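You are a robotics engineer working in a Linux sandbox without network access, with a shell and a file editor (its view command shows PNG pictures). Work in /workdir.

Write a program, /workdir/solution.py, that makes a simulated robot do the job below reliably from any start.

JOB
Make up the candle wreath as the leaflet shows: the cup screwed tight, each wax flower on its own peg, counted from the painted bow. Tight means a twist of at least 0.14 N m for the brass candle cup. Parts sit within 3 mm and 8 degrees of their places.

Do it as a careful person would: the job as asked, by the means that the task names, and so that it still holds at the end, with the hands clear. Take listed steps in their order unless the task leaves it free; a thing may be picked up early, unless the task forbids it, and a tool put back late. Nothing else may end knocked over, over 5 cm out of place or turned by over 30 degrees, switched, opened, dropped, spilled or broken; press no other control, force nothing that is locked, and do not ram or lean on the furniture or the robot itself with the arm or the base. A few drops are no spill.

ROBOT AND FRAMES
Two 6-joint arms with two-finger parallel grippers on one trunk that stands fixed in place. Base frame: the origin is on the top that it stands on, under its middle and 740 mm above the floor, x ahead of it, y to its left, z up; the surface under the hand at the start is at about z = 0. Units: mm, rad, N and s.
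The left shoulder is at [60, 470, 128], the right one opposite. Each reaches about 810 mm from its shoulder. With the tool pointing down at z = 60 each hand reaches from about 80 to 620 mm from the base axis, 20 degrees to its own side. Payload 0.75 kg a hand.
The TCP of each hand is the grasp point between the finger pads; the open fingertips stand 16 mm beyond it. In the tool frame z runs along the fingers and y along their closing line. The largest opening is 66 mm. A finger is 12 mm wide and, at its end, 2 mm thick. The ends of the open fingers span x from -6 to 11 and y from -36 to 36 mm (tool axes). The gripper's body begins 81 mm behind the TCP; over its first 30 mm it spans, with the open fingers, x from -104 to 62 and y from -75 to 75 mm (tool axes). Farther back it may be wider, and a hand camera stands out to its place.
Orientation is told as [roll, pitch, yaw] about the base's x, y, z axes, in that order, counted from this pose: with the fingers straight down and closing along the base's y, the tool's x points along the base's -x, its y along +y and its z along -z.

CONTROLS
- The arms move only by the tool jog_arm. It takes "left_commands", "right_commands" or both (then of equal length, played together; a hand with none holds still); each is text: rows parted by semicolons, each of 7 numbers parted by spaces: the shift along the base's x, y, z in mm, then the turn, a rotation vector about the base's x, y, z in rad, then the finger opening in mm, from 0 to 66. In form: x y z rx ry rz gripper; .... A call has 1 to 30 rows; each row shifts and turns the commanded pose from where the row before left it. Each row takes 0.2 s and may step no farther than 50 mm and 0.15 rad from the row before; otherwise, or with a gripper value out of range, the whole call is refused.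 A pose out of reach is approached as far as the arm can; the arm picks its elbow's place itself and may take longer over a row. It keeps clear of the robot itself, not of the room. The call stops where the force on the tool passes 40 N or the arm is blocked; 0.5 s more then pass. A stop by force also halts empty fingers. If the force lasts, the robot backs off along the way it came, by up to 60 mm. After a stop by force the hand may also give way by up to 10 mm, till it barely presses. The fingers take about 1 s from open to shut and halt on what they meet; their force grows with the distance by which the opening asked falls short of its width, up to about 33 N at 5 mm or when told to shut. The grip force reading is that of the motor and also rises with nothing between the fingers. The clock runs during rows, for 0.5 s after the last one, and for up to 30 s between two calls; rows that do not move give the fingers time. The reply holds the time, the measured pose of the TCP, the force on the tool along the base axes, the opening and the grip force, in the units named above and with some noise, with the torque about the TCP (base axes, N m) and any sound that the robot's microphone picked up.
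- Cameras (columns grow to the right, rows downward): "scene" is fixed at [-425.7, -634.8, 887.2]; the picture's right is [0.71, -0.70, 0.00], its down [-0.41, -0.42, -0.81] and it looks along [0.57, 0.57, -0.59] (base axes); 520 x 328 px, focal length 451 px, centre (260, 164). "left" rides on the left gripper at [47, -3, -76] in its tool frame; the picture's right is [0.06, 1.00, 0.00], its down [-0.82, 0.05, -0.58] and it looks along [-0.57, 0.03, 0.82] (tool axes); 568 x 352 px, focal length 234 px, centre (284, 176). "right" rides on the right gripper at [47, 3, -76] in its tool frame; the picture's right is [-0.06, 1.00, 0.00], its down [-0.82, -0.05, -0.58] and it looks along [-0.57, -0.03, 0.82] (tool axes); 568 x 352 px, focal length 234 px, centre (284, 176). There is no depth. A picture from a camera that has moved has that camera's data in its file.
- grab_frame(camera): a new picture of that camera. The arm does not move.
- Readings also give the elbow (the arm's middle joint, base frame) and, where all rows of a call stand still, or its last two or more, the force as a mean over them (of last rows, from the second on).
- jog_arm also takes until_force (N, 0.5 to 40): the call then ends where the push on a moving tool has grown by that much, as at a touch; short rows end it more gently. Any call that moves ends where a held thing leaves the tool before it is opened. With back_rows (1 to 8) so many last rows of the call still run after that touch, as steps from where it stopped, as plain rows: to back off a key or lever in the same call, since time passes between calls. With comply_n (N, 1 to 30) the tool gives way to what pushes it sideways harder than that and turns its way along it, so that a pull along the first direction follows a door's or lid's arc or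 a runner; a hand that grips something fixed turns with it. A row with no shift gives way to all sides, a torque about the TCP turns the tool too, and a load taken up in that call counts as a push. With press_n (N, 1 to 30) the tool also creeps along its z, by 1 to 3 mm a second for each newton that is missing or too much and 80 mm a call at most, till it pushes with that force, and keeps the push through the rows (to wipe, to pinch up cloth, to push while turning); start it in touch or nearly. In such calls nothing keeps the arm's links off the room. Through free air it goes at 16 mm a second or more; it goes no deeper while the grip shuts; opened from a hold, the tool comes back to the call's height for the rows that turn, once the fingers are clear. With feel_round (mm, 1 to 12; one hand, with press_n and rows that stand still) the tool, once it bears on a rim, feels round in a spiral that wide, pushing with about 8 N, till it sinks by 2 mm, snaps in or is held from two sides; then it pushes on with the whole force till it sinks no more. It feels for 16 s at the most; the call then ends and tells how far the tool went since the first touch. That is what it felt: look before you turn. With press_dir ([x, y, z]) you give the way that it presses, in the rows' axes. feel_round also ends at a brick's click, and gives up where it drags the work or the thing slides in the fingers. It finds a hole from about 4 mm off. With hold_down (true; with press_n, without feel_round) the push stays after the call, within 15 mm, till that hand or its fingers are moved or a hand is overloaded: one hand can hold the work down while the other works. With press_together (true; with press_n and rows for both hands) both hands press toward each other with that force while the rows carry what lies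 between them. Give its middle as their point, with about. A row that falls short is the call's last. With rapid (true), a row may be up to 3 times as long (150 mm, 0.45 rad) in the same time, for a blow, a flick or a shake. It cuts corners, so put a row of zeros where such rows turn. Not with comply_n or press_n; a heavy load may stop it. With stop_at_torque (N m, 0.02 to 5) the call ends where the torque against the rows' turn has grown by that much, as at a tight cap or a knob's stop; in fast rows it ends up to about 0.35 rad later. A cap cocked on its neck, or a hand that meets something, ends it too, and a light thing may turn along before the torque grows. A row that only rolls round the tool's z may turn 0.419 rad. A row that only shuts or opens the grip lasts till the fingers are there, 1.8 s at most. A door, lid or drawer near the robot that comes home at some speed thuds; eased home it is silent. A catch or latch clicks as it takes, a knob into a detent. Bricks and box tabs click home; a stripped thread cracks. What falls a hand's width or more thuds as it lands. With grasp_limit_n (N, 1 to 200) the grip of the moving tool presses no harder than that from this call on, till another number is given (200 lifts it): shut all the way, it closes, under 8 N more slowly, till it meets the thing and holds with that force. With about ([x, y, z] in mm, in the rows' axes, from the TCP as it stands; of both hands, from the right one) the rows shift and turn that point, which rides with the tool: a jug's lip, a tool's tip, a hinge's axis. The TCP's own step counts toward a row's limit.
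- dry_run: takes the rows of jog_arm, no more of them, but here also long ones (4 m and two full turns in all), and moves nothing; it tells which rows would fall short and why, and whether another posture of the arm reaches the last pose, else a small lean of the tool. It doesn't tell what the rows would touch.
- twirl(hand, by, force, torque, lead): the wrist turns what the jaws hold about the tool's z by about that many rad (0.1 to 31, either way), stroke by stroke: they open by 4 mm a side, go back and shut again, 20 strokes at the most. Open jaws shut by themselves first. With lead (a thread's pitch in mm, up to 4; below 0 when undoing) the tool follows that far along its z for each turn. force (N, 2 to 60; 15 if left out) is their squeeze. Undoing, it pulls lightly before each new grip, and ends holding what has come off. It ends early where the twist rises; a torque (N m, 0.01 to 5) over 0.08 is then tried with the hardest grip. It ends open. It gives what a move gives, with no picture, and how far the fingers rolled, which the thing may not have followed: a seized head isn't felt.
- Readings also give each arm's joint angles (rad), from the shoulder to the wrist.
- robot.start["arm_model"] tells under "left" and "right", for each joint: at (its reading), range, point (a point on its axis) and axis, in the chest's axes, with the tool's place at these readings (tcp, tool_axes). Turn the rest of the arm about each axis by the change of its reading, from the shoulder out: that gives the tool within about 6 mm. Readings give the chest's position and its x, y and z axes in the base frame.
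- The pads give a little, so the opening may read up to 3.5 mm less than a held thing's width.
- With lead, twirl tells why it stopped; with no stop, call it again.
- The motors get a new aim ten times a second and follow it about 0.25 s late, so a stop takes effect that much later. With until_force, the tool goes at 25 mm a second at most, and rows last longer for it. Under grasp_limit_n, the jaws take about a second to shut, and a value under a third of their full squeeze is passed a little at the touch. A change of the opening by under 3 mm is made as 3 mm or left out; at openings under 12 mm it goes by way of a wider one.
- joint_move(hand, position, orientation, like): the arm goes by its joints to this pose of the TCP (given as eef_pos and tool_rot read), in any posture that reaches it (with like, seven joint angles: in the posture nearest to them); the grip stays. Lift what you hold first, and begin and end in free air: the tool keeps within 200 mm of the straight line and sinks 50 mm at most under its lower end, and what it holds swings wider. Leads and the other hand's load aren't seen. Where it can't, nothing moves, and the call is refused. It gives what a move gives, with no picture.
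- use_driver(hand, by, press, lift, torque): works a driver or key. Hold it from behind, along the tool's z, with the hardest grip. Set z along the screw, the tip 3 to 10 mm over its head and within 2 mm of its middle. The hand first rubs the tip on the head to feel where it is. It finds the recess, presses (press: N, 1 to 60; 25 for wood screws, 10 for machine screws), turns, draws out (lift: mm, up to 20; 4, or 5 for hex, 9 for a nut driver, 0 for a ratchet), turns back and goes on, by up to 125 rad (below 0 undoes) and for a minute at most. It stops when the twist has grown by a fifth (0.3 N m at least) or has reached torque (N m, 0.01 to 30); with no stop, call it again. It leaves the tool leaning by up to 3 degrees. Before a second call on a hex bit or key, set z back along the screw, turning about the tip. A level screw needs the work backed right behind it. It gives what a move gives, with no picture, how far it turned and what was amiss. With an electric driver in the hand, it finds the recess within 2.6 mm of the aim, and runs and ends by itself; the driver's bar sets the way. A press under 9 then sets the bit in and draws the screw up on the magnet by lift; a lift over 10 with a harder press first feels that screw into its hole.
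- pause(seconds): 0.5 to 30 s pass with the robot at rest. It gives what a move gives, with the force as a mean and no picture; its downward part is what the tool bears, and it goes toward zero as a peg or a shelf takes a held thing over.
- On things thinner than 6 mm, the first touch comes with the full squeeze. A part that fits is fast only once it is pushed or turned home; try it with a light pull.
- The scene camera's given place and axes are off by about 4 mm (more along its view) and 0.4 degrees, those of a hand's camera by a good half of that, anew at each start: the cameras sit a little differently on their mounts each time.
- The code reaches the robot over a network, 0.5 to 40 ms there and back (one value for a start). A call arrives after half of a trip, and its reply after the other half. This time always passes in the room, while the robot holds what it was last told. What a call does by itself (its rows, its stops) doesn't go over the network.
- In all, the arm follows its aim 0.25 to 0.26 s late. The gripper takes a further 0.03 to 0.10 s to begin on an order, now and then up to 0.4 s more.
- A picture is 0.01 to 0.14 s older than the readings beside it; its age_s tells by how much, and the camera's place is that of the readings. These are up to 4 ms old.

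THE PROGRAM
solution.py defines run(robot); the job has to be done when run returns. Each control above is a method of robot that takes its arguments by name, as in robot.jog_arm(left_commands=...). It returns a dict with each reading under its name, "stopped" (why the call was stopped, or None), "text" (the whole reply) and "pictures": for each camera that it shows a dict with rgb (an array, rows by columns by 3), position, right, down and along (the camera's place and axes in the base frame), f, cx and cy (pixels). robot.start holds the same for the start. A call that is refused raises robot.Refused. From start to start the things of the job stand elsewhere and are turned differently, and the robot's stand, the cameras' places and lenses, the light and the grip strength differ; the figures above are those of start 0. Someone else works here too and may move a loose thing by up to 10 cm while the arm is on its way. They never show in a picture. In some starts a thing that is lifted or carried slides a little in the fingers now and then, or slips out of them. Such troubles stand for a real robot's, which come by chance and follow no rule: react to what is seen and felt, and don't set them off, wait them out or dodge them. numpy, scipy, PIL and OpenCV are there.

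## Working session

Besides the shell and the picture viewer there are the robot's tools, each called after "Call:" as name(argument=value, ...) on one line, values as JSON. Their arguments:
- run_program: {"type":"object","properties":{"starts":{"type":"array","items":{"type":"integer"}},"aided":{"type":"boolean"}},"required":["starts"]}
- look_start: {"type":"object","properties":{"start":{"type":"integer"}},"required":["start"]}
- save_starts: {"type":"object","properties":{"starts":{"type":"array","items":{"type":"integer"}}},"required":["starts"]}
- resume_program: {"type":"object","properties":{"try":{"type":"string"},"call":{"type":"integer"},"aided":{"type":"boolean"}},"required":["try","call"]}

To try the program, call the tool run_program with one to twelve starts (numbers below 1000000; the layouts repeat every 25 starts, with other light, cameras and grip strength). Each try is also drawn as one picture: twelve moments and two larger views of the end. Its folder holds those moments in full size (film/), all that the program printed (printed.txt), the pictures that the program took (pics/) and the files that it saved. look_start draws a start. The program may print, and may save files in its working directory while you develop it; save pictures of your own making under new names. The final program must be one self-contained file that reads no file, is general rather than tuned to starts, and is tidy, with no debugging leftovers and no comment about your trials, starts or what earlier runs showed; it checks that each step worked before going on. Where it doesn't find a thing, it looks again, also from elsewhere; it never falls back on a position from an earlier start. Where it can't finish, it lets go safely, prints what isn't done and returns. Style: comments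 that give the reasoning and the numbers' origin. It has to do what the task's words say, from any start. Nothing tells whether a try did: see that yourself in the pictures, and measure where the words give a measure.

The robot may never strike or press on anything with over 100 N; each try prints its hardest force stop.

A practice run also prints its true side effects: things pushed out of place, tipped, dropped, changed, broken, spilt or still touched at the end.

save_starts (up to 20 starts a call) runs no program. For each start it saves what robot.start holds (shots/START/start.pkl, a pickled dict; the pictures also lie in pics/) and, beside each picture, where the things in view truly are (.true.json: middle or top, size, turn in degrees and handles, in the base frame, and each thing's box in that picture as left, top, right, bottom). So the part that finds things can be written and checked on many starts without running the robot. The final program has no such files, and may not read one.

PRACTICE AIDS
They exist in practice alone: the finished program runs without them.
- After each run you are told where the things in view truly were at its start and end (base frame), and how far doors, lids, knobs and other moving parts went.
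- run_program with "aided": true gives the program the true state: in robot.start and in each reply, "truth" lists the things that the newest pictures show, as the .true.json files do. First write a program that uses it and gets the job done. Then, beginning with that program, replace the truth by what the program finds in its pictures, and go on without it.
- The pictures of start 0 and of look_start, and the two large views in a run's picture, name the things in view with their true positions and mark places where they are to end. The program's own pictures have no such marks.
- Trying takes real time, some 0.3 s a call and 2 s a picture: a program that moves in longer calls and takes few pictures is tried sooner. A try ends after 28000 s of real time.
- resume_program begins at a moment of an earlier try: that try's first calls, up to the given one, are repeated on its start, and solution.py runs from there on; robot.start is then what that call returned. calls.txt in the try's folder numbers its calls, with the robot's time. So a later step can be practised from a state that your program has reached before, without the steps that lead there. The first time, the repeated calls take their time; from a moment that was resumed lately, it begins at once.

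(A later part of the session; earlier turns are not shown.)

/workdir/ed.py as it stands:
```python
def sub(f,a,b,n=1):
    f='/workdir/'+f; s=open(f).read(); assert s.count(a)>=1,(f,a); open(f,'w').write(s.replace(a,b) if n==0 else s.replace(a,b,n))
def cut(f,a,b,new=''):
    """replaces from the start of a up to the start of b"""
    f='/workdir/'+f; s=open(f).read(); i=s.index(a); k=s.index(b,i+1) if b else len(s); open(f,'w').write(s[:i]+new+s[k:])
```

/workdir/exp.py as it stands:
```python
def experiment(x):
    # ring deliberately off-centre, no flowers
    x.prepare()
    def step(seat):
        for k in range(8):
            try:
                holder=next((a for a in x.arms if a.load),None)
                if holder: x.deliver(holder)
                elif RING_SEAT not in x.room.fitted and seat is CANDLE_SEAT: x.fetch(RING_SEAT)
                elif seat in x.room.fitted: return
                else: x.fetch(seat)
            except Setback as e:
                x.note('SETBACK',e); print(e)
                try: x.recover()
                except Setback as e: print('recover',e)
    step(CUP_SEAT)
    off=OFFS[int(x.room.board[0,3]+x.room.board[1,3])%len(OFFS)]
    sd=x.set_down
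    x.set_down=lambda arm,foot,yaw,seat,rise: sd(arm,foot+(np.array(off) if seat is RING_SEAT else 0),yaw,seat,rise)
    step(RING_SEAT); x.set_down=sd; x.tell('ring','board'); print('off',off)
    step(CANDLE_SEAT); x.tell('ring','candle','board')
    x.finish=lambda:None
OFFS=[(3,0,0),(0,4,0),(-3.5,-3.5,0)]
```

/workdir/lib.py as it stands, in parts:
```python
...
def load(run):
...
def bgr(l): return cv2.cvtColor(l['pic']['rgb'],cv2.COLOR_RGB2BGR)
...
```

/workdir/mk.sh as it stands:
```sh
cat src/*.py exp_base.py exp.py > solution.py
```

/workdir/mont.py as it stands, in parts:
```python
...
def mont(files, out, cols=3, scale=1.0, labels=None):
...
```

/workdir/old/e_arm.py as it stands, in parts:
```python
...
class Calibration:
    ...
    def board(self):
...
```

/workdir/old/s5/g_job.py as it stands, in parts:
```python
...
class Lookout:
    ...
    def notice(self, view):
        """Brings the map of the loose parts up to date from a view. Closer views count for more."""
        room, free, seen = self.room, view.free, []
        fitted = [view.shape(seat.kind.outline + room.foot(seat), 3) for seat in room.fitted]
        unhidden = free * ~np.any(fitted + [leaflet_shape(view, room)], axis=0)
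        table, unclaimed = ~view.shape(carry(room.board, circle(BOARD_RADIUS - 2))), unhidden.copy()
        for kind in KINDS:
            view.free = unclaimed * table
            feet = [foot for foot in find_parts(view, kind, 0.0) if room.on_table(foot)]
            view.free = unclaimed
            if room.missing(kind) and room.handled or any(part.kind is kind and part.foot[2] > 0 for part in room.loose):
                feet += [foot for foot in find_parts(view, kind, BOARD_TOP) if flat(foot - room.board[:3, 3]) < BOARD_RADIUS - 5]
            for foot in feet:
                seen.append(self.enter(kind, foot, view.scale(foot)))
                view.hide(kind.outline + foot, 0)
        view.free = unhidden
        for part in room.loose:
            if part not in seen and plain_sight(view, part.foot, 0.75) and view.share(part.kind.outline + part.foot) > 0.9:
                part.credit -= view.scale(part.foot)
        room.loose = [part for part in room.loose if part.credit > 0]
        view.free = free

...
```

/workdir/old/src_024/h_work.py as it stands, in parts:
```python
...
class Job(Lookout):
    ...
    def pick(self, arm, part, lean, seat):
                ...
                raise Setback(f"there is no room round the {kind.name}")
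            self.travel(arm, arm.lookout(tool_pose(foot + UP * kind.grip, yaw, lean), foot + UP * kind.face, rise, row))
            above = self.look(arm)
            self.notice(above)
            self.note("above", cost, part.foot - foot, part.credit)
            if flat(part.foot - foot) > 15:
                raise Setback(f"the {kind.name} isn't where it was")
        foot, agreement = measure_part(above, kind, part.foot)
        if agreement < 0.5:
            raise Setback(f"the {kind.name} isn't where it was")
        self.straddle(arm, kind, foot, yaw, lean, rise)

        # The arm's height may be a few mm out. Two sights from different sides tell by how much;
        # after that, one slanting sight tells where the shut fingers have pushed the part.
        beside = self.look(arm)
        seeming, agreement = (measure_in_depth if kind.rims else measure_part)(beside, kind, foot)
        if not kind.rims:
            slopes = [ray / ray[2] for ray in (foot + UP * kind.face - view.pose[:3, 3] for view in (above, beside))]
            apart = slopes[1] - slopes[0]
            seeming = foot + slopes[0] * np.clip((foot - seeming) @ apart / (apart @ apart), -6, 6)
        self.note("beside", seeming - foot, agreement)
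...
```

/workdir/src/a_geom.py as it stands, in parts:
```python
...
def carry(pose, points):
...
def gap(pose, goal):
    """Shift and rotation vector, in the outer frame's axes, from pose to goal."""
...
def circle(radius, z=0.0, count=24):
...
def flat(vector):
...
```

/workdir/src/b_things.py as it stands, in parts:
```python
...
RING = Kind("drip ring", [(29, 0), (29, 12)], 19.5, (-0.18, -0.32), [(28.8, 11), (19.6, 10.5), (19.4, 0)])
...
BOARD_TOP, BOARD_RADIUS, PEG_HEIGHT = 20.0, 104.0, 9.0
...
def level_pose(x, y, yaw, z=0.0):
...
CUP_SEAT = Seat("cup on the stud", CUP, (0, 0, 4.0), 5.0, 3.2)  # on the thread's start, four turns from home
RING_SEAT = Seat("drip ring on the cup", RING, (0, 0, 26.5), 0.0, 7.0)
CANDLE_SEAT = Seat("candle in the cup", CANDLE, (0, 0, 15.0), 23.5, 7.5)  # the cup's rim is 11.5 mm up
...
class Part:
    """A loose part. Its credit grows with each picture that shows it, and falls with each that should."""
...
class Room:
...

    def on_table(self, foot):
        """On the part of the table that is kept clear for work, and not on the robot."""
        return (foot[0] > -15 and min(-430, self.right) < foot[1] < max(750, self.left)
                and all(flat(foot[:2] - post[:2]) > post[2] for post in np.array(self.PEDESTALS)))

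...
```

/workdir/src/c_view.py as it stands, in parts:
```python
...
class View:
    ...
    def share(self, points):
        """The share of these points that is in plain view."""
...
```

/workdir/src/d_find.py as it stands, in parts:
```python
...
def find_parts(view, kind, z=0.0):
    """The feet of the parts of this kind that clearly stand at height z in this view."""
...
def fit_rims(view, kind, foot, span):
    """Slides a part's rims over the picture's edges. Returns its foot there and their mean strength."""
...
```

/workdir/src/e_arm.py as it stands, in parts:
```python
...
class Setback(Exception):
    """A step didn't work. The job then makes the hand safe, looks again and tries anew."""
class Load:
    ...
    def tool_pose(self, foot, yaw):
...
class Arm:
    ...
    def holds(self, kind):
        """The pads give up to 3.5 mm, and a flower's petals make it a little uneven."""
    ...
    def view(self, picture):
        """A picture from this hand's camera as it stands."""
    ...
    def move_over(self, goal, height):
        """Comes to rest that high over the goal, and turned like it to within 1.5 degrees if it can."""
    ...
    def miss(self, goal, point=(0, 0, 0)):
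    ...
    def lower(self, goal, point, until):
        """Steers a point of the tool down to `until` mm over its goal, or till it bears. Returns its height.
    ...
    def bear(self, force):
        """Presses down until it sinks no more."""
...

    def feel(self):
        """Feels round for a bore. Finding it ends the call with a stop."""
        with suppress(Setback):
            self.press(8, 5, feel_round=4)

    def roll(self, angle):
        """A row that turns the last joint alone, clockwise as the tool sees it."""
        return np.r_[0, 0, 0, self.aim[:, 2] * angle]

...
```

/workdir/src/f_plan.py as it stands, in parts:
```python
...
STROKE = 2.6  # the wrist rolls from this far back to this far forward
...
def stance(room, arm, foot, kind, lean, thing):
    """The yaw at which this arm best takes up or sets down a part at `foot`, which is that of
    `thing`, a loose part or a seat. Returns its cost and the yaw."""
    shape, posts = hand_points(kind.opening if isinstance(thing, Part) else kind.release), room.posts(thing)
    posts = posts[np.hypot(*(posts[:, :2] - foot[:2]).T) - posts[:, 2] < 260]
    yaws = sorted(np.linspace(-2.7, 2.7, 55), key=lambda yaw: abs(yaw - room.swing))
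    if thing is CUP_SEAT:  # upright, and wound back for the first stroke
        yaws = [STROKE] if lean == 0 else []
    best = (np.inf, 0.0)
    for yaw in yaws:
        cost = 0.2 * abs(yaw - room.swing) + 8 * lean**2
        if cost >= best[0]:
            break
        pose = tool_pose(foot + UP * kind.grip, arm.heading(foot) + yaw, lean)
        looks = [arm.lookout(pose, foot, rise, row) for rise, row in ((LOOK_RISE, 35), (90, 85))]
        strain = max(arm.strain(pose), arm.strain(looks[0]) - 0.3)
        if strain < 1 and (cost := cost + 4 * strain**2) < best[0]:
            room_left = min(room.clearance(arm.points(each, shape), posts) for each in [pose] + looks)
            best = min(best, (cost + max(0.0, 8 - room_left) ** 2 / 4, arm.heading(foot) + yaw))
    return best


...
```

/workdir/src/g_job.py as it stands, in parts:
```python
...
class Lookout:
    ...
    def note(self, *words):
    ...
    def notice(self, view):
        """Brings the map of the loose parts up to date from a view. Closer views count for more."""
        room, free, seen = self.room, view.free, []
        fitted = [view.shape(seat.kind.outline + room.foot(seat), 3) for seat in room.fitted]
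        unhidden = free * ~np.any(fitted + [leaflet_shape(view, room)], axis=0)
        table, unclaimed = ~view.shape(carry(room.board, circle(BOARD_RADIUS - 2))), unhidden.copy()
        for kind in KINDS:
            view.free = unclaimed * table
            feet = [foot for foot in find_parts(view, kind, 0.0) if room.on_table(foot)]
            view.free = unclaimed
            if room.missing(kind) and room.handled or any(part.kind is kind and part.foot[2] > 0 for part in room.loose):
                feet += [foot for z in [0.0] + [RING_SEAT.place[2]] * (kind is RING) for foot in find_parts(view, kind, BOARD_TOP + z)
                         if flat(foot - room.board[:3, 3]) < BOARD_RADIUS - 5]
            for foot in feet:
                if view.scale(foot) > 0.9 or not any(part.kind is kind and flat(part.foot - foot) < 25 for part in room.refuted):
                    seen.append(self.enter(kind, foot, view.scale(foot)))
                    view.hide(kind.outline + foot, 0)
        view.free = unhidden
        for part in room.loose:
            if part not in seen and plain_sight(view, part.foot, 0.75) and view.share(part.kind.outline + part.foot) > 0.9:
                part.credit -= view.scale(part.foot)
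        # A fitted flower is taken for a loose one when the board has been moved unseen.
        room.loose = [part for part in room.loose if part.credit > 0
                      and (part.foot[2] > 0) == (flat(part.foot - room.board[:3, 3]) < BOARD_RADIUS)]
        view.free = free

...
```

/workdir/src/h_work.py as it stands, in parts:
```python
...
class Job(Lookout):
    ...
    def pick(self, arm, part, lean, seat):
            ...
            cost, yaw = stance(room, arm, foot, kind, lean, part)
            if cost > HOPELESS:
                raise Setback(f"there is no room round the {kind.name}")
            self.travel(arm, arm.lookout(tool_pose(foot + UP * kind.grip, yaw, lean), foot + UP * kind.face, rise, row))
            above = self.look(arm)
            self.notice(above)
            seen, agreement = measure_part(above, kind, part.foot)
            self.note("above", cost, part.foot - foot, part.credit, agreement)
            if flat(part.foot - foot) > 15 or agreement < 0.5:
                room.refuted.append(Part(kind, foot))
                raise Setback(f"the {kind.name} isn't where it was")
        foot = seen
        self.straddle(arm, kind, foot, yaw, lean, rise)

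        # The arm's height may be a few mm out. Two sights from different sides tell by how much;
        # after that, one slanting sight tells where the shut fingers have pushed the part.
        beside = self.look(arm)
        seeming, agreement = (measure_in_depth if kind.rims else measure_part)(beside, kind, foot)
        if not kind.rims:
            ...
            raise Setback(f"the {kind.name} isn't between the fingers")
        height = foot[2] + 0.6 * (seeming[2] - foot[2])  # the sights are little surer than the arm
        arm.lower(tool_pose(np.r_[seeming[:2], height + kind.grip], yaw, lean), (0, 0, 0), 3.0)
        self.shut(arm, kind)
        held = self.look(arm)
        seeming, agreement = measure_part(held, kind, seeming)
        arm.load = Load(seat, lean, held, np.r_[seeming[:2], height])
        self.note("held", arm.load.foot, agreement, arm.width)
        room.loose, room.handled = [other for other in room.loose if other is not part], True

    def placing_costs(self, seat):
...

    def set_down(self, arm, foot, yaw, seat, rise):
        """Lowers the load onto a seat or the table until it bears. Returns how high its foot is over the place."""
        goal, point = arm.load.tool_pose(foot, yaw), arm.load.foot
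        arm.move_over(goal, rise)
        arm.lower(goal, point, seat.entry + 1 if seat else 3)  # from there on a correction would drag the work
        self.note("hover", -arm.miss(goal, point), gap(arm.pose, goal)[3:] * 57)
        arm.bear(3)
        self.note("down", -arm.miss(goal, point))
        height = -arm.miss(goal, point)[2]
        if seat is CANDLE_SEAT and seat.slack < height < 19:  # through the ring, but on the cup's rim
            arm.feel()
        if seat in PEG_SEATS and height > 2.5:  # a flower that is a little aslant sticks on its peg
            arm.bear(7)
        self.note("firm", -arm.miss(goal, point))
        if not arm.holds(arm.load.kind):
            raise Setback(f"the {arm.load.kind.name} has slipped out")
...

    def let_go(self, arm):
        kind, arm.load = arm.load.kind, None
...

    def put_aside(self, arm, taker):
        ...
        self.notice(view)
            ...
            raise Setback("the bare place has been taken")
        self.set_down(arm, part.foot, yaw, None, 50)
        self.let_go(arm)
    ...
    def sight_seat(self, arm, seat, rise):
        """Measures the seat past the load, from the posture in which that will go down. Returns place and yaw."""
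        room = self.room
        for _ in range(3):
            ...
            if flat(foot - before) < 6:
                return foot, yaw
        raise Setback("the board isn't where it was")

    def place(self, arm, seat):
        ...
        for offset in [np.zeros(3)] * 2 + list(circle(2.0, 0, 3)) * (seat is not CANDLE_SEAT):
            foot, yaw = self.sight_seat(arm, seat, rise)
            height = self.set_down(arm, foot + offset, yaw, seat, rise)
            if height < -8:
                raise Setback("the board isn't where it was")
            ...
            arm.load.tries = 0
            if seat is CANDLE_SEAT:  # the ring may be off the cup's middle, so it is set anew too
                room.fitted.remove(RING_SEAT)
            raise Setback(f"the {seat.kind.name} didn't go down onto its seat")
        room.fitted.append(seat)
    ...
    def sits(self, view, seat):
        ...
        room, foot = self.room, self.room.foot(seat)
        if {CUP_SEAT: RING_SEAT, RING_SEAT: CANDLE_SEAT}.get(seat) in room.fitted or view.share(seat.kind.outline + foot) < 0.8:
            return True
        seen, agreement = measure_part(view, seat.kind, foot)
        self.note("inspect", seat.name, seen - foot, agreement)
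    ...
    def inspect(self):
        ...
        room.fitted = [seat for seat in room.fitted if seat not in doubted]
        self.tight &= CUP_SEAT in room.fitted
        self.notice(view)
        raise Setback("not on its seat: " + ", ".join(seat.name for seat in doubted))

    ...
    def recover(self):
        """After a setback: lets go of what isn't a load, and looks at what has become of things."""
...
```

Call:
run_program(starts=[20,21,22,23], aided=true)

```text
start 20: the program ran to its end; ended at 638 s after 474 calls; force stops 0; side effects: none; picture: runs/029_start20/film.png
truly, at the start (base frame, mm): wreath board middle [381.0, 92.0, 15.0], turned 94.0 degrees; wreath rose middle [142.0, 302.0, 20.0], turned -25.0 degrees; wreath succulent middle [186.0, 127.0, 15.0], turned -58.0 degrees; wreath peony middle [271.0, -74.0, 16.0], turned -163.0 degrees; wreath daisy middle [593.0, 305.0, 10.0], turned -59.0 degrees; wreath succulent middle [310.0, 253.0, 15.0], turned 27.0 degrees; wreath rose middle [133.0, -285.0, 20.0], turned -78.0 degrees; wreath blossom middle [376.0, 301.0, 12.0], turned -152.0 degrees; wreath succulent middle [362.0, -140.0, 15.0], turned -114.0 degrees; wreath peony middle [393.0, 376.0, 16.0], turned 26.0 degrees; pillar candle middle [434.0, -198.0, 39.0], turned 154.0 degrees; china drip ring middle [290.0, 373.0, 6.0], turned -164.0 degrees; brass candle cup middle [456.0, -123.0, 13.0], turned -38.0 degrees; candle wreath leaflet middle [643.0, 15.0, 133.0], turned -89.0 degrees
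truly, at the end (base frame, mm): wreath board middle [380.0, 92.0, 15.0], turned 94.0 degrees; wreath rose middle [142.0, 302.0, 20.0], turned -25.0 degrees; wreath succulent middle [186.0, 127.0, 15.0], turned -58.0 degrees; wreath peony middle [271.0, -74.0, 16.0], turned -163.0 degrees; wreath daisy middle [593.0, 305.0, 10.0], turned -59.0 degrees; wreath succulent middle [310.0, 253.0, 15.0], turned 27.0 degrees; wreath rose middle [133.0, -285.0, 20.0], turned -78.0 degrees; wreath blossom middle [376.0, 301.0, 12.0], turned -152.0 degrees; wreath succulent middle [362.0, -140.0, 15.0], turned -114.0 degrees; wreath peony middle [393.0, 376.0, 16.0], turned 26.0 degrees; pillar candle middle [125.0, 74.0, 39.0], turned -159.0 degrees; china drip ring middle [375.0, 136.0, 40.0], turned 170.0 degrees; brass candle cup middle [380.0, 92.0, 33.0], turned -170.0 degrees; tall upright middle [465.0, -537.0, 107.0], turned -90.0 degrees; short upright middle [415.0, -537.0, 65.0], turned -90.0 degrees; header sign middle [290.0, -550.0, 31.0], turned -90.0 degrees
off (0, 4, 0)
the candle has slid in the fingers
the candle didn't go down onto its seat

start 21: the program ran to its end; ended at 454 s after 295 calls; force stops 0; side effects: none; picture: runs/029_start21/film.png
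truly, at the start (base frame, mm): wreath board middle [260.0, 10.0, 15.0], turned -90.0 degrees; wreath rose middle [81.0, 193.0, 20.0], turned 165.0 degrees; wreath succulent middle [49.0, -268.0, 15.0], turned 12.0 degrees; wreath peony middle [209.0, -275.0, 16.0], turned 78.0 degrees; wreath daisy middle [265.0, 219.0, 10.0], turned -130.0 degrees; wreath succulent middle [328.0, 199.0, 15.0], turned 177.0 degrees; wreath rose middle [458.0, -312.0, 20.0], turned 65.0 degrees; wreath blossom middle [50.0, 111.0, 12.0], turned -108.0 degrees; wreath succulent middle [87.0, -55.0, 15.0], turned -30.0 degrees; wreath peony middle [407.0, 76.0, 16.0], turned -8.0 degrees; pillar candle middle [116.0, -337.0, 39.0], turned 23.0 degrees; china drip ring middle [374.0, 347.0, 6.0], turned 18.0 degrees; brass candle cup middle [351.0, -205.0, 13.0], turned -70.0 degrees; candle wreath leaflet middle [551.0, 12.0, 133.0], turned -88.0 degrees; tall upright middle [365.0, -587.0, 107.0], turned -90.0 degrees; short upright middle [315.0, -587.0, 65.0], turned -90.0 degrees
truly, at the end (base frame, mm): wreath board middle [261.0, 9.0, 15.0], turned -90.0 degrees; wreath rose middle [81.0, 193.0, 20.0], turned 165.0 degrees; wreath succulent middle [49.0, -268.0, 15.0], turned 12.0 degrees; wreath peony middle [209.0, -275.0, 16.0], turned 78.0 degrees; wreath daisy middle [265.0, 219.0, 10.0], turned -130.0 degrees; wreath succulent middle [328.0, 199.0, 15.0], turned 177.0 degrees; wreath rose middle [458.0, -312.0, 20.0], turned 65.0 degrees; wreath blossom middle [50.0, 111.0, 12.0], turned -108.0 degrees; wreath succulent middle [87.0, -55.0, 15.0], turned -30.0 degrees; wreath peony middle [407.0, 76.0, 16.0], turned -8.0 degrees; pillar candle middle [261.0, 9.0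, 73.0], turned 104.0 degrees; china drip ring middle [260.0, 9.0, 52.0], turned -26.0 degrees; brass candle cup middle [261.0, 9.0, 33.0], turned 107.0 degrees; candle wreath leaflet middle [551.0, 12.0, 133.0], turned -88.0 degrees
off (-3.5, -3.5, 0)

start 22: the program ran to its end; ended at 605 s after 440 calls; force stops 0; side effects: none; picture: runs/029_start22/film.png
truly, at the start (base frame, mm): wreath board middle [310.0, 60.0, 15.0], turned -90.0 degrees; wreath rose middle [303.0, 234.0, 20.0], turned -124.0 degrees; wreath succulent middle [302.0, -131.0, 15.0], turned 58.0 degrees; wreath peony middle [302.0, -237.0, 16.0], turned -62.0 degrees; wreath daisy middle [126.0, 232.0, 10.0], turned -76.0 degrees; wreath succulent middle [146.0, 300.0, 15.0], turned 116.0 degrees; wreath rose middle [235.0, -118.0, 20.0], turned 17.0 degrees; wreath blossom middle [325.0, 305.0, 12.0], turned 104.0 degrees; wreath peony middle [403.0, 339.0, 16.0], turned 25.0 degrees; pillar candle middle [453.0, 36.0, 39.0], turned -149.0 degrees; china drip ring middle [200.0, 225.0, 6.0], turned -9.0 degrees; brass candle cup middle [114.0, 70.0, 13.0], turned -147.0 degrees; candle wreath leaflet middle [595.0, 40.0, 133.0], turned -89.0 degrees; tall upright middle [415.0, -537.0, 107.0], turned -90.0 degrees
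truly, at the end (base frame, mm): wreath board middle [311.0, 61.0, 15.0], turned -91.0 degrees; wreath rose middle [303.0, 234.0, 20.0], turned -124.0 degrees; wreath succulent middle [302.0, -131.0, 15.0], turned 58.0 degrees; wreath peony middle [302.0, -237.0, 16.0], turned -62.0 degrees; wreath daisy middle [126.0, 232.0, 10.0], turned -76.0 degrees; wreath succulent middle [146.0, 300.0, 15.0], turned 116.0 degrees; wreath rose middle [235.0, -118.0, 20.0], turned 17.0 degrees; wreath blossom middle [325.0, 305.0, 12.0], turned 104.0 degrees; wreath succulent middle [463.0, -290.0, 15.0], turned 117.0 degrees; wreath peony middle [403.0, 339.0, 16.0], turned 25.0 degrees; pillar candle middle [126.0, 77.0, 39.0], turned 177.0 degrees; china drip ring middle [342.0, 102.0, 26.0], turned -25.0 degrees; brass candle cup middle [311.0, 61.0, 33.0], turned 26.0 degrees; tall upright middle [415.0, -537.0, 107.0], turned -90.0 degrees; short upright middle [365.0, -537.0, 65.0], turned -90.0 degrees; tall upright middle [415.0, -593.0, 107.0], turned -90.0 degrees
off (0, 4, 0)
the candle has slid in the fingers
the candle didn't go down onto its seat
the fingers didn't close on the drip ring
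the fingers didn't close on the drip ring

start 23: the program ran to its end; ended at 634 s after 438 calls; force stops 0; side effects: none; picture: runs/029_start23/film.png
truly, at the start (base frame, mm): wreath board middle [360.0, 60.0, 15.0], turned -90.0 degrees; wreath rose middle [291.0, 244.0, 20.0], turned 2.0 degrees; wreath succulent middle [326.0, -90.0, 15.0], turned -80.0 degrees; wreath peony middle [377.0, -312.0, 16.0], turned -49.0 degrees; wreath daisy middle [192.0, 379.0, 10.0], turned -116.0 degrees; wreath succulent middle [261.0, 339.0, 15.0], turned -48.0 degrees; wreath rose middle [383.0, -210.0, 20.0], turned -44.0 degrees; wreath blossom middle [185.0, 148.0, 12.0], turned -61.0 degrees; wreath succulent middle [179.0, 12.0, 15.0], turned 133.0 degrees; wreath peony middle [342.0, 316.0, 16.0], turned -68.0 degrees; pillar candle middle [237.0, -132.0, 39.0], turned 33.0 degrees; china drip ring middle [446.0, 279.0, 6.0], turned 33.0 degrees; brass candle cup middle [136.0, -296.0, 13.0], turned -122.0 degrees; tall upright middle [465.0, -537.0, 107.0], turned -90.0 degrees; candle wreath leaflet middle [633.0, -35.0, 133.0], turned -88.0 degrees; short upright middle [415.0, -537.0, 65.0], turned -90.0 degrees
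truly, at the end (base frame, mm): wreath board middle [364.0, 60.0, 15.0], turned -92.0 degrees; wreath rose middle [291.0, 244.0, 20.0], turned 2.0 degrees; wreath succulent middle [326.0, -90.0, 15.0], turned -80.0 degrees; wreath peony middle [377.0, -312.0, 16.0], turned -49.0 degrees; wreath daisy middle [192.0, 379.0, 10.0], turned -116.0 degrees; wreath succulent middle [261.0, 339.0, 15.0], turned -48.0 degrees; wreath rose middle [383.0, -210.0, 20.0], turned -44.0 degrees; wreath blossom middle [185.0, 148.0, 12.0], turned -61.0 degrees; wreath succulent middle [179.0, 12.0, 15.0], turned 133.0 degrees; wreath peony middle [342.0, 316.0, 16.0], turned -68.0 degrees; pillar candle middle [364.0, 60.0, 73.0], turned 136.0 degrees; china drip ring middle [365.0, 59.0, 52.0], turned 39.0 degrees; tall upright middle [465.0, -537.0, 107.0], turned -90.0 degrees; short upright middle [415.0, -537.0, 65.0], turned -90.0 degrees; header sign middle [290.0, -550.0, 31.0], turned -90.0 degrees; sign rest middle [290.0, -550.0, 8.0], turned -90.0 degrees
the cup isn't where it was
off (3, 0, 0)
the board isn't where it was
the board isn't where it was
the board isn't where it was
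```

```bash
cd /workdir; cat > brief2.sh <<'E'
# brief2.sh run from [n]: compact log from the n-th line that matches
grep -vE "^      j|above|inspect|search|straddle| board \[[^]]*\] 0\.[0-9]+ [01]\.[0-9]+$" runs/$1/log.txt | awk "/$2/{n++} n>=${3:-1}" | sed -E 's/^ *[0-9]+ +[0-9.]+ v([0-9]+) (seat|SETBACK)/v\1 \2/; s/^ *[0-9]+ +[0-9.]+ v[0-9]+ //; s/ board \[[^]]*\] F.*//; s/ +/ /g; s/truth: off seat/T/g; s/foot z/z/g; s/\[ /[/g; s/ \]/]/g; s/([0-9]\.[0-9])[0-9]/\1/g; s/# [0-9]+ jog_arm [0-9.]+ (stopped in row [0-9]+ \([a-z]+ hand\): )?([^;]*);.*(first touch[^]]*\]).*/#\2 \3/; s/(hover|down|firm) \[[^ ]+ [^ ]+ ([^]]+)\].*/\1 \2/' | awk '/PLAN/{printf "\n%s\n",$0;next}{printf "%s | ",$0}'
E
for s in 20 21 22 23; do echo; echo == $s; sh brief2.sh 029_start$s "truth ring" | cut -c1-1300 | head -6; done
```

```text
== 20
 truth ring [381.0, 96.0, 52.0] yaw 169.0 tilt 0 z 46.0 board [380.0, 92.0, 15.0] yaw 94.0 tilt 0 z 0.0 | 
PLAN candle in the cup right 0.0 3.0 relay
beside [0.1 0.2 2.] 0.7 | held [0.2 -0. 47.2] 0.6 36.5 |  T [54. -290.] z 0.0 (est 1.2) tilt 0 | hover 1.8 |  T [-279. -98.] z 0.0 (est 1.8) tilt 1 | down 1.2 | firm 1.2 |  T [-279. -98.] z 0.0 (est 1.3) tilt 1 | 
PLAN candle in the cup left 0.0 0.0 direct
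beside [-0.9 -0.4 1.5] 0.8 | held [0.1 0.4 49.2] 0.8 36.7 |  T [-279. -98.] z 0.0 (est 0.9) tilt 0 | slide [-0.6 0. 0.] 0.8 36.7 |  T [20. -19.] z 94.0 (est 93.7) tilt 0 | v45 seat [2.1 4.8 0.] [0.1 3.8] | hover 23.1 |  T [1. 6.] z 58.0 (est 58.1) tilt 0 | down 10.8 |  # 347 jog_arm 509.3 None ['the left tool went since the first touch: [1.8, 1.0, -1.0]'] | firm 9.9 |  T [4. 5.] z 44.0 (est 44.9) tilt 7 | slide [-5.8 -1.0 -0.1] 0.6 36.5 |  T [22. -5.] z 81.0 (est 83.2) tilt 9 | v46 SETBACK the candle has slid in the fingers | review [381.8 98.8 5.4] 0.7 0.8 0.8 | hover 2.1 |  T [-255. -18.] z 0.0 (est 2.2) tilt 7 | down 1.2 | firm 1.2 |  T [-255. -19.] z -1.0 (est 1.3) tilt 6 | 
PLAN candle in the cup left 0.0 0.0 direct

== 21
 truth ring [257.0, 6.0, 52.0] yaw -27.0 tilt 0 z 46.0 board [261.0, 9.0, 15.0] yaw -90.0 tilt 0 z 0.0 | 
PLAN candle in the cup right 0.0 0.3 direct
beside [-0.2 0.5 1.] 0.7 | held [-1.1 -0.0 49.2] 0.7 36.8 |  T [-145. -346.] z 0.0 (est 0.6) tilt 0 | slide [-0.2 -0.6 -0.0] 0.9 36.8 |  T [-23. 16.] z 90.0 (est 90.6) tilt 1 | v42 seat [-5. -2.7 0.] [-4. -2.7] | hover 24.0 |  T [-2. -3.] z 58.0 (est 59.1) tilt 1 | down 11.5 |  #it sank and bears again, or is held from two sides first touch: [1.8, 3.3, -11.8] | firm -0.2 |  T [0. 0.] z 34.0 (est 34.8) tilt 0 | review [261.1 11.3 -178.8] 0.8 0.9 0.8 |  truth ring [260.0, 9.0, 52.0] yaw -26.0 tilt 0 z 46.0 candle [261.0, 9.0, 73.0] yaw 104.0 tilt 0 z 34.0 board [261.0, 9.0, 15.0] yaw -90.0 tilt 0 z 0.0 | 

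== 22
 truth ring [311.0, 63.0, 52.0] yaw -6.0 tilt 0 z 46.0 board [310.0, 59.0, 15.0] yaw -90.0 tilt 0 z 0.0 | 
PLAN candle in the cup left 0.3 1.4 direct
beside [-0.2 -0.0 1.] 0.7 | held [15.3 -0.6 45.1] 0.5 36.3 |  T [144. -23.] z 0.0 (est 0.6) tilt 0 | slide [-1. 0.9 0.3] 0.6 36.3 |  T [2. 0.] z 97.0 (est 98.3) tilt 1 | v38 seat [-0.3 5.4 0.] [-0.3 4.4] | hover 24.3 |  T [2. 6.] z 58.0 (est 59.4) tilt 2 | down 12.3 |  # 264 jog_arm 419.8 None ['the left tool went since the first touch: [0.3, -0.8, -1.0]'] | firm 11.2 |  T [3. 4.] z 42.0 (est 46.2) tilt 14 | slide [-1.5 -0.4 0.4] 0.3 36.3 |  T [13. 18.] z 82.0 (est 86.2) tilt 18 | v39 SETBACK the candle has slid in the fingers | review [310.0 61.7 -180.3] 0.7 0.5 0.8 | hover 3.2 |  T [68. 188.] z -1.0 (est 3.3) tilt 16 | down 3.2 | firm 3.2 |  T [68. 188.] z -1.0 (est 3.3) tilt 16 | 
PLAN candle in the cup left 0.0 0.0 direct
beside [0.2 -0.5 1.] 0.7 | held [0.0 -0.1 49.1] 0.7 36.3 |  T [59. 195.] z 0.0 (est 0.6) tilt 0 | slide [-0.3 -0.1 0.0] 0.6 36.3 |  T [14. -20.] z 91.0 (est 91.9) tilt 1 | v46 seat [-1.3 3.3 0.] [-3.3 3.3] | hover 24.3 |  T [-1. 6.] z 59.0 (est 59.3) tilt 1 | down 23.5 | firm 23.5 |  T [-1. 5.] z 58.0 (est 58.5) tilt 0 | slide [-0.5 0.5 0.0] 0.5 36.3 |  T [14. -15.] z 95.0 (est 95.8) tilt 1 | v47 seat [0.9 -0.7 0.] [-2.0 2.2] | hover 24.4 |  T [0. 5.] z 59.0 (est 59.5) tilt 1 | down 23.4 | firm 23.4 |  T [0. 4.] z 58.0 (est 58.5) tilt 1 | v47 SETBACK the candle didn't go down onto its seat | review [309.8 61.2 179.5] 0.7 0.7 0.8 | hover 2.2 |  T [-185. 18.] z 2.0 (est 2.2) tilt 1 | down 0.6 | firm 0.6 |  T [-185. 18.] z 0.0 (est 0.6) tilt 1 | 
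PLAN drip ring on the cup left 0.0 0.1 direct

== 23
 truth ring [367.0, 60.0, 52.0] yaw 40.0 tilt 0 z 46.0 board [364.0, 60.0, 15.0] yaw -92.0 tilt 0 z 0.0 | 
PLAN candle in the cup right 0.3 2.1 direct
beside [0.0 -0.0 1.5] 0.7 | held [14.6 -0.2 45.8] 0.5 36.4 |  T [-127. -192.] z 0.0 (est 0.9) tilt 0 | slide [-1.2 0.3 0.3] 0.5 36.4 |  T [-1. -8.] z 89.0 (est 90.2) tilt 0 | v50 SETBACK the board isn't where it was | review [362.5 61.3 178.] 0.8 1.0 0.8 | slide [-2.4 0.7 0.7] 0.5 36.4 |  T [-5. -9.] z 86.0 (est 87.6) tilt 1 | v52 SETBACK the board isn't where it was | review [362.0 61.1 178.] 0.8 1.0 0.8 | slide [1.4 -0.2 -0.4] 0.4 36.4 |  T [-5. -8.] z 80.0 (est 85.1) tilt 1 | v54 SETBACK the board isn't where it was | review [362.5 60.6 178.] 0.8 1.0 0.8 | hover 4.1 |  T [-263. -61.] z 0.0 (est 4.2) tilt 0 | down 4.1 | firm 4.1 |  T [-263. -61.] z 0.0 (est 4.2) tilt 0 | 
PLAN candle in the cup left 0.0 0.1 direct
beside [0.5 -0.0 -0.5] 0.8 | held [-0.2 0.1 49.2] 0.8 36.7 |  T [-264. -61.] z 0.0 (est -0.3) tilt 0 | slide [0.2 -0.1 -0.] 0.8 36.7 |  T [28. 1.] z 92.0 (est 93.4) tilt 0 | v61 seat [3.0 0.6 0.] [6.0 -0.3] | hover 23.5 |  T [2. 0.] z 57.0 (est 58.5) tilt 1 | down 8.7 |  #it sank and bears again, or is held from two sides first touch: [-0.3, 0.0, -8.7] | firm 0.2 |  T [0. -1.] z 34.0 (est 35.2) tilt 1 | review [362.6 60.9 177.8] 0.8 1.0 0.8 |  truth ring [365.0, 59.0, 52.0] yaw 39.0 tilt 0 z 46.0 candle [364.0, 60.0, 73.0] yaw 136.0 tilt 0 z 34.0 board [364.0, 60.0, 15.0] yaw -92.0 tilt 0 z 0.0 | 
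```

```bash
cd /workdir; grep -E " v5[024] board" runs/029_start23/log.txt; python3 - <<'E'
from lib import *
D=load('029_start23'); L=D['log']; D2=load('029_start22')['log']; D3=load('029_start20')['log']
mont([bgr(l) for l in (L[49],L[50],L[54],L[61],D2[38],D3[45])],'v/a.png',3,0.9,labels=['held','50','54','61','22:38','20:45'])
E
```

```text
 351  509.3 v50 board [2. 1. 0.] 0.93 0.31
 359  527.0 v52 board [ 2. -1.  0.] 0.90 0.29
 367  544.5 v54 board [3. 0. 0.] 0.89 0.29
```

View /workdir/v/a.png

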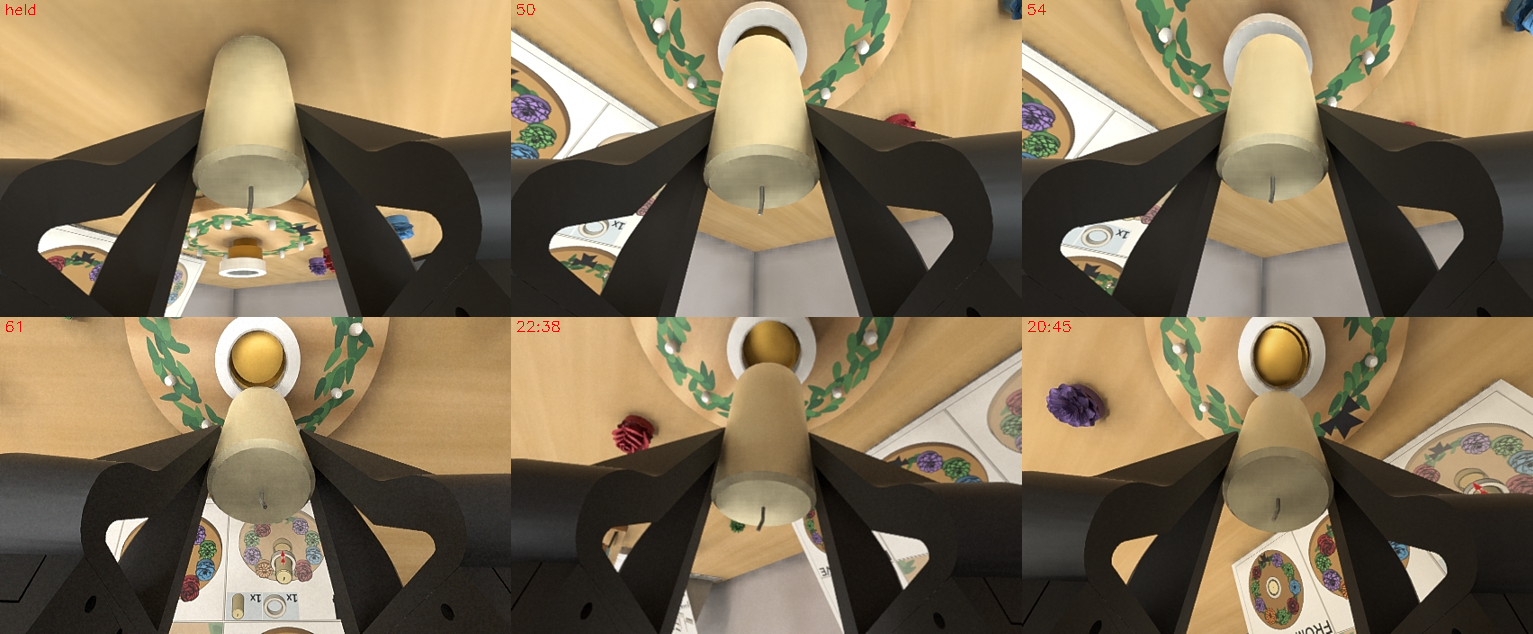

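```bash
cd /workdir; python3 - <<'E'
from ed import *
cut('src/e_arm.py','    def feel(self):','    def roll(self','')
sub('src/f_plan.py','''        yaws = [STROKE] if lean == 0 else []
''','''        yaws = [STROKE] if lean == 0 else []
    if thing is CANDLE_SEAT and lean > 0:  # the candle's foot would hide the ring from the camera
        yaws = []
''')
cut('src/h_work.py','''    def set_down(self''','''    def let_go''','''    def set_down(self, arm, foot, yaw, rise, entry):
        """Lowers the load onto a place until it bears. Returns how high its foot is over the place."""
        goal, point = arm.load.tool_pose(foot, yaw), arm.load.foot
        arm.move_over(goal, rise)
        arm.lower(goal, point, entry + 1)  # from there on a correction would drag the work
        self.note("hover", -arm.miss(goal, point), gap(arm.pose, goal)[3:] * 57)
        arm.bear(3)
        self.note("down", -arm.miss(goal, point))
        if entry == PEG_HEIGHT and arm.miss(goal, point)[2] < -2.5:  # a flower that is a little aslant sticks on its peg
            arm.bear(7)
        self.note("firm", -arm.miss(goal, point))
        if not arm.holds(arm.load.kind):
            raise Setback(f"the {arm.load.kind.name} has slipped out")
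        return -arm.miss(goal, point)[2]

    def seek_cup(self, arm, foot, yaw, lead):
        """The candle is through the ring but on the cup's rim. Dragged over that, it would tip in the fingers
        and jam in the ring. So it hops round, first along `lead`, low enough to take the ring along."""
        for radius in (3.2, 5.5):  # the chamfers catch it from about 2.5 mm
            for offset in sorted(circle(radius, 0, 7), key=lambda offset: -offset @ lead):
                height = self.set_down(arm, foot + offset, yaw, 18, 12.5)
                if not CANDLE_SEAT.slack < height < 19:
                    return height
        return height

''')
sub('src/h_work.py','self.set_down(arm, part.foot, yaw, None, 50)','self.set_down(arm, part.foot, yaw, 50, 2)')
sub('src/h_work.py','''Returns place and yaw."""''','''
        Returns its place, the hand's yaw, and the way from there to where the garland suggests it."""''')
sub('src/h_work.py','''go down. 
''','''go down.
''')
sub('src/h_work.py','''                return foot, yaw
''','''                return foot, yaw, carry(level_pose(*place, BOARD_TOP), seat.place) - foot
''')
sub('src/h_work.py','''            foot, yaw = self.sight_seat(arm, seat, rise)
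            height = self.set_down(arm, foot + offset, yaw, seat, rise)
''','''            foot, yaw, lead = self.sight_seat(arm, seat, rise)
            height = self.set_down(arm, foot + offset, yaw, rise, seat.entry)
            if seat is CANDLE_SEAT and seat.slack < height < 19:
                height = self.seek_cup(arm, foot, yaw, lead)
''')
sub('exp.py','''lambda arm,foot,yaw,seat,rise: sd(arm,foot+(np.array(off) if seat is RING_SEAT else 0),yaw,seat,rise)''','''lambda arm,foot,yaw,rise,entry: sd(arm,foot+(np.array(off) if entry==0 else 0),yaw,rise,entry)''')
sub('exp.py','''    step(RING_SEAT); x.set_down=sd;''','''    step(RING_SEAT); x.room.fitted.remove(RING_SEAT); x.recover(); step(RING_SEAT); x.set_down=sd;''')
sub('exp.py','OFFS=[(3,0,0),(0,4,0),(-3.5,-3.5,0)]','OFFS=[(4,0,0),(0,4,0),(-3.5,-3.5,0)]')
E
sh mk.sh
```

```text
(no output)
```

Call:
run_program(starts=[20,22,23], aided=true)

```text
start 20: the program ran to its end; ended at 403 s after 270 calls; force stops 0; side effects: none; picture: runs/030_start20/film.png
truly, at the start (base frame, mm): wreath board middle [381.0, 92.0, 15.0], turned 94.0 degrees; wreath rose middle [142.0, 302.0, 20.0], turned -25.0 degrees; wreath succulent middle [186.0, 127.0, 15.0], turned -58.0 degrees; wreath peony middle [271.0, -74.0, 16.0], turned -163.0 degrees; wreath daisy middle [593.0, 305.0, 10.0], turned -59.0 degrees; wreath succulent middle [310.0, 253.0, 15.0], turned 27.0 degrees; wreath rose middle [133.0, -285.0, 20.0], turned -78.0 degrees; wreath blossom middle [376.0, 301.0, 12.0], turned -152.0 degrees; wreath succulent middle [362.0, -140.0, 15.0], turned -114.0 degrees; wreath peony middle [393.0, 376.0, 16.0], turned 26.0 degrees; pillar candle middle [434.0, -198.0, 39.0],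 turned 154.0 degrees; china drip ring middle [290.0, 373.0, 6.0], turned -164.0 degrees; brass candle cup middle [456.0, -123.0, 13.0], turned -38.0 degrees; candle wreath leaflet middle [643.0, 15.0, 133.0], turned -89.0 degrees
truly, at the end (base frame, mm): wreath board middle [380.0, 92.0, 15.0], turned 94.0 degrees; wreath rose middle [142.0, 302.0, 20.0], turned -25.0 degrees; wreath succulent middle [186.0, 127.0, 15.0], turned -58.0 degrees; wreath peony middle [271.0, -74.0, 16.0], turned -163.0 degrees; wreath succulent middle [310.0, 253.0, 15.0], turned 27.0 degrees; wreath rose middle [133.0, -285.0, 20.0], turned -78.0 degrees; wreath blossom middle [376.0, 301.0, 12.0], turned -152.0 degrees; wreath succulent middle [362.0, -140.0, 15.0], turned -114.0 degrees; wreath peony middle [393.0, 376.0, 16.0], turned 26.0 degrees; pillar candle middle [434.0, -198.0, 39.0], turned 154.0 degrees; china drip ring middle [385.0, 93.0, 52.0], turned 169.0 degrees; brass candle cup middle [380.0, 92.0, 33.0], turned 163.0 degrees; tall upright middle [465.0, -537.0, 107.0], turned -90.0 degrees; short upright middle [415.0, -537.0, 65.0], turned -90.0 degrees; header sign middle [290.0, -550.0, 31.0], turned -90.0 degrees; sign rest middle [290.0, -550.0, 8.0], turned -90.0 degrees
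Traceback (most recent call last):
  File "solution.py", line 1614, in run
    try: experiment(x)
         ~~~~~~~~~~^^^
  File "solution.py", line 1644, in experiment
    step(RING_SEAT); x.room.fitted.remove(RING_SEAT); x.recover(); step(RING_SEAT); x.set_down=sd; x.tell('ring','board'); print('off',off)
                                                      ~~~~~~~~~^^
  File "solution.py", line 1492, in recover
    self.inspect()
    ~~~~~~~~~~~~^^
  File "solution.py", line 1475, in inspect
    raise Setback("not on its seat: " + ", ".join(seat.name for seat in doubted))
<run_path>.Setback: not on its seat: cup on the stud

start 22: the program ran to its end; ended at 3580 s after 1694 calls; force stops 0; side effects: none; picture: runs/030_start22/film.png
truly, at the start (base frame, mm): wreath board middle [310.0, 60.0, 15.0], turned -90.0 degrees; wreath rose middle [303.0, 234.0, 20.0], turned -124.0 degrees; wreath succulent middle [302.0, -131.0, 15.0], turned 58.0 degrees; wreath peony middle [302.0, -237.0, 16.0], turned -62.0 degrees; wreath daisy middle [126.0, 232.0, 10.0], turned -76.0 degrees; wreath succulent middle [146.0, 300.0, 15.0], turned 116.0 degrees; wreath rose middle [235.0, -118.0, 20.0], turned 17.0 degrees; wreath blossom middle [325.0, 305.0, 12.0], turned 104.0 degrees; wreath peony middle [403.0, 339.0, 16.0], turned 25.0 degrees; pillar candle middle [453.0, 36.0, 39.0], turned -149.0 degrees; china drip ring middle [200.0, 225.0, 6.0], turned -9.0 degrees; brass candle cup middle [114.0, 70.0, 13.0], turned -147.0 degrees; candle wreath leaflet middle [595.0, 40.0, 133.0], turned -89.0 degrees; tall upright middle [415.0, -537.0, 107.0], turned -90.0 degrees
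truly, at the end (base frame, mm): wreath board middle [310.0, 60.0, 15.0], turned -90.0 degrees; wreath rose middle [303.0, 234.0, 20.0], turned -124.0 degrees; wreath succulent middle [302.0, -131.0, 15.0], turned 58.0 degrees; wreath peony middle [302.0, -237.0, 16.0], turned -62.0 degrees; wreath daisy middle [126.0, 232.0, 10.0], turned -76.0 degrees; wreath succulent middle [146.0, 300.0, 15.0], turned 116.0 degrees; wreath rose middle [235.0, -118.0, 20.0], turned 17.0 degrees; wreath blossom middle [325.0, 305.0, 12.0], turned 104.0 degrees; wreath succulent middle [463.0, -290.0, 15.0], turned 117.0 degrees; wreath peony middle [403.0, 339.0, 16.0], turned 25.0 degrees; pillar candle middle [453.0, 36.0, 39.0], turned -149.0 degrees; china drip ring middle [307.0, 56.0, 52.0], turned -6.0 degrees; brass candle cup middle [310.0, 60.0, 33.0], turned -109.0 degrees; tall upright middle [415.0, -537.0, 107.0], turned -90.0 degrees; short upright middle [365.0, -537.0, 65.0], turned -90.0 degrees; tall upright middle [415.0, -593.0, 107.0], turned -90.0 degrees
the cup isn't where it was
no drip ring is in sight
no drip ring is in sight
no drip ring is in sight
no drip ring is in sight
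no drip ring is in sight
no drip ring is in sight
no drip ring is in sight
no drip ring is in sight
off (-3.5, -3.5, 0)
no drip ring is in sight
no drip ring is in sight
no drip ring is in sight
no drip ring is in sight
no drip ring is in sight
no drip ring is in sight
no drip ring is in sight
no drip ring is in sight

start 23: the program ran to its end; ended at 3067 s after 1559 calls; force stops 0; side effects: none; picture: runs/030_start23/film.png
truly, at the start (base frame, mm): wreath board middle [360.0, 60.0, 15.0], turned -90.0 degrees; wreath rose middle [291.0, 244.0, 20.0], turned 2.0 degrees; wreath succulent middle [326.0, -90.0, 15.0], turned -80.0 degrees; wreath peony middle [377.0, -312.0, 16.0], turned -49.0 degrees; wreath daisy middle [192.0, 379.0, 10.0], turned -116.0 degrees; wreath succulent middle [261.0, 339.0, 15.0], turned -48.0 degrees; wreath rose middle [383.0, -210.0, 20.0], turned -44.0 degrees; wreath blossom middle [185.0, 148.0, 12.0], turned -61.0 degrees; wreath succulent middle [179.0, 12.0, 15.0], turned 133.0 degrees; wreath peony middle [342.0, 316.0, 16.0], turned -68.0 degrees; pillar candle middle [237.0, -132.0, 39.0], turned 33.0 degrees; china drip ring middle [446.0, 279.0, 6.0], turned 33.0 degrees; brass candle cup middle [136.0, -296.0, 13.0], turned -122.0 degrees; tall upright middle [465.0, -537.0, 107.0], turned -90.0 degrees; candle wreath leaflet middle [633.0, -35.0, 133.0], turned -88.0 degrees; short upright middle [415.0, -537.0, 65.0], turned -90.0 degrees
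truly, at the end (base frame, mm): wreath board middle [359.0, 60.0, 15.0], turned -90.0 degrees; wreath rose middle [291.0, 244.0, 20.0], turned 2.0 degrees; wreath succulent middle [326.0, -90.0, 15.0], turned -80.0 degrees; wreath peony middle [377.0, -312.0, 16.0], turned -49.0 degrees; wreath daisy middle [192.0, 379.0, 10.0], turned -116.0 degrees; wreath succulent middle [261.0, 339.0, 15.0], turned -48.0 degrees; wreath rose middle [383.0, -210.0, 20.0], turned -44.0 degrees; wreath blossom middle [185.0, 148.0, 12.0], turned -61.0 degrees; wreath succulent middle [179.0, 12.0, 15.0], turned 133.0 degrees; wreath peony middle [342.0, 316.0, 16.0], turned -68.0 degrees; pillar candle middle [237.0, -132.0, 39.0], turned 33.0 degrees; china drip ring middle [360.0, 63.0, 52.0], turned 34.0 degrees; brass candle cup middle [359.0, 60.0, 33.0], turned 52.0 degrees; tall upright middle [465.0, -537.0, 107.0], turned -90.0 degrees; short upright middle [415.0, -537.0, 65.0], turned -90.0 degrees; header sign middle [290.0, -550.0, 31.0], turned -90.0 degrees
no drip ring is in sight
no drip ring is in sight
no drip ring is in sight
no drip ring is in sight
no drip ring is in sight
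no drip ring is in sight
no drip ring is in sight
no drip ring is in sight
off (0, 4, 0)
no drip ring is in sight
no drip ring is in sight
no drip ring is in sight
no drip ring is in sight
no drip ring is in sight
no drip ring is in sight
no drip ring is in sight
no drip ring is in sight
```

```bash
cd /workdir; python3 - <<'E'
from ed import *
sub('src/g_job.py','''                feet += [foot for z in [0.0] + [RING_SEAT.place[2]] * (kind is RING) for foot in find_parts(view, kind, BOARD_TOP + z)
                         if flat(foot - room.board[:3, 3]) < BOARD_RADIUS - 5]
''','''                feet += [foot for foot in find_parts(view, kind, BOARD_TOP) if flat(foot - room.board[:3, 3]) < BOARD_RADIUS - 5]
''')
sub('src/h_work.py','''            if seat is CANDLE_SEAT:  # the ring may be off the cup's middle, so it is set anew too
                room.fitted.remove(RING_SEAT)
''','')
sub('src/h_work.py','''            if flat(part.foot - foot) > 15 or agreement < 0.5:
                room.refuted.append(Part(kind, foot))
''','''            if agreement < 0.5:
                room.refuted.append(part)
                room.forget(part)
            if agreement < 0.5 or flat(part.foot - foot) > 15:
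''')
sub('src/h_work.py','''        room.loose, room.handled = [other for other in room.loose if other is not part], True
''','''        room.forget(part)
        room.handled = True
''')
sub('src/b_things.py','''    def on_table(self''','''    def forget(self, part):
        self.loose = [other for other in self.loose if other is not part]

    def on_table(self''')
sub('src/h_work.py','''        if {CUP_SEAT: RING_SEAT, RING_SEAT: CANDLE_SEAT}.get(seat) in room.fitted or view.share(seat.kind.outline + foot) < 0.8:
            return True
''','''        held_fast = self.tight if seat is CUP_SEAT else seat is RING_SEAT and CANDLE_SEAT in room.fitted
        if held_fast or view.share(seat.kind.outline + foot) < 0.8:
            return True
''')
sub('src/h_work.py','''        self.tight &= CUP_SEAT in room.fitted
        self.notice(view)
''','''        if RING_SEAT in doubted:  # it may still lie on the cup, where `notice` doesn't look
            foot, strength = fit_rims(view, RING, room.foot(RING_SEAT), 20.0)
            room.loose += [Part(RING, foot)] * int(strength > 1.0)
        self.notice(view)
''')
sub('exp.py','''    step(RING_SEAT); x.room.fitted.remove(RING_SEAT); x.recover(); step(RING_SEAT); x.set_down=sd;''','''    first=[(9,6,0)]
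    x.set_down=lambda arm,foot,yaw,rise,entry: sd(arm,foot+(np.array(first.pop() if first else off) if entry==0 else 0),yaw,rise,entry)
    step(RING_SEAT); x.set_down=sd;''')
sub('exp.py',"x.note('SETBACK',e); print(e)","x.note('SETBACK',e); print(e)\n                if 'in sight' in str(e): return")
E
sh mk.sh
```

```text
(no output)
```

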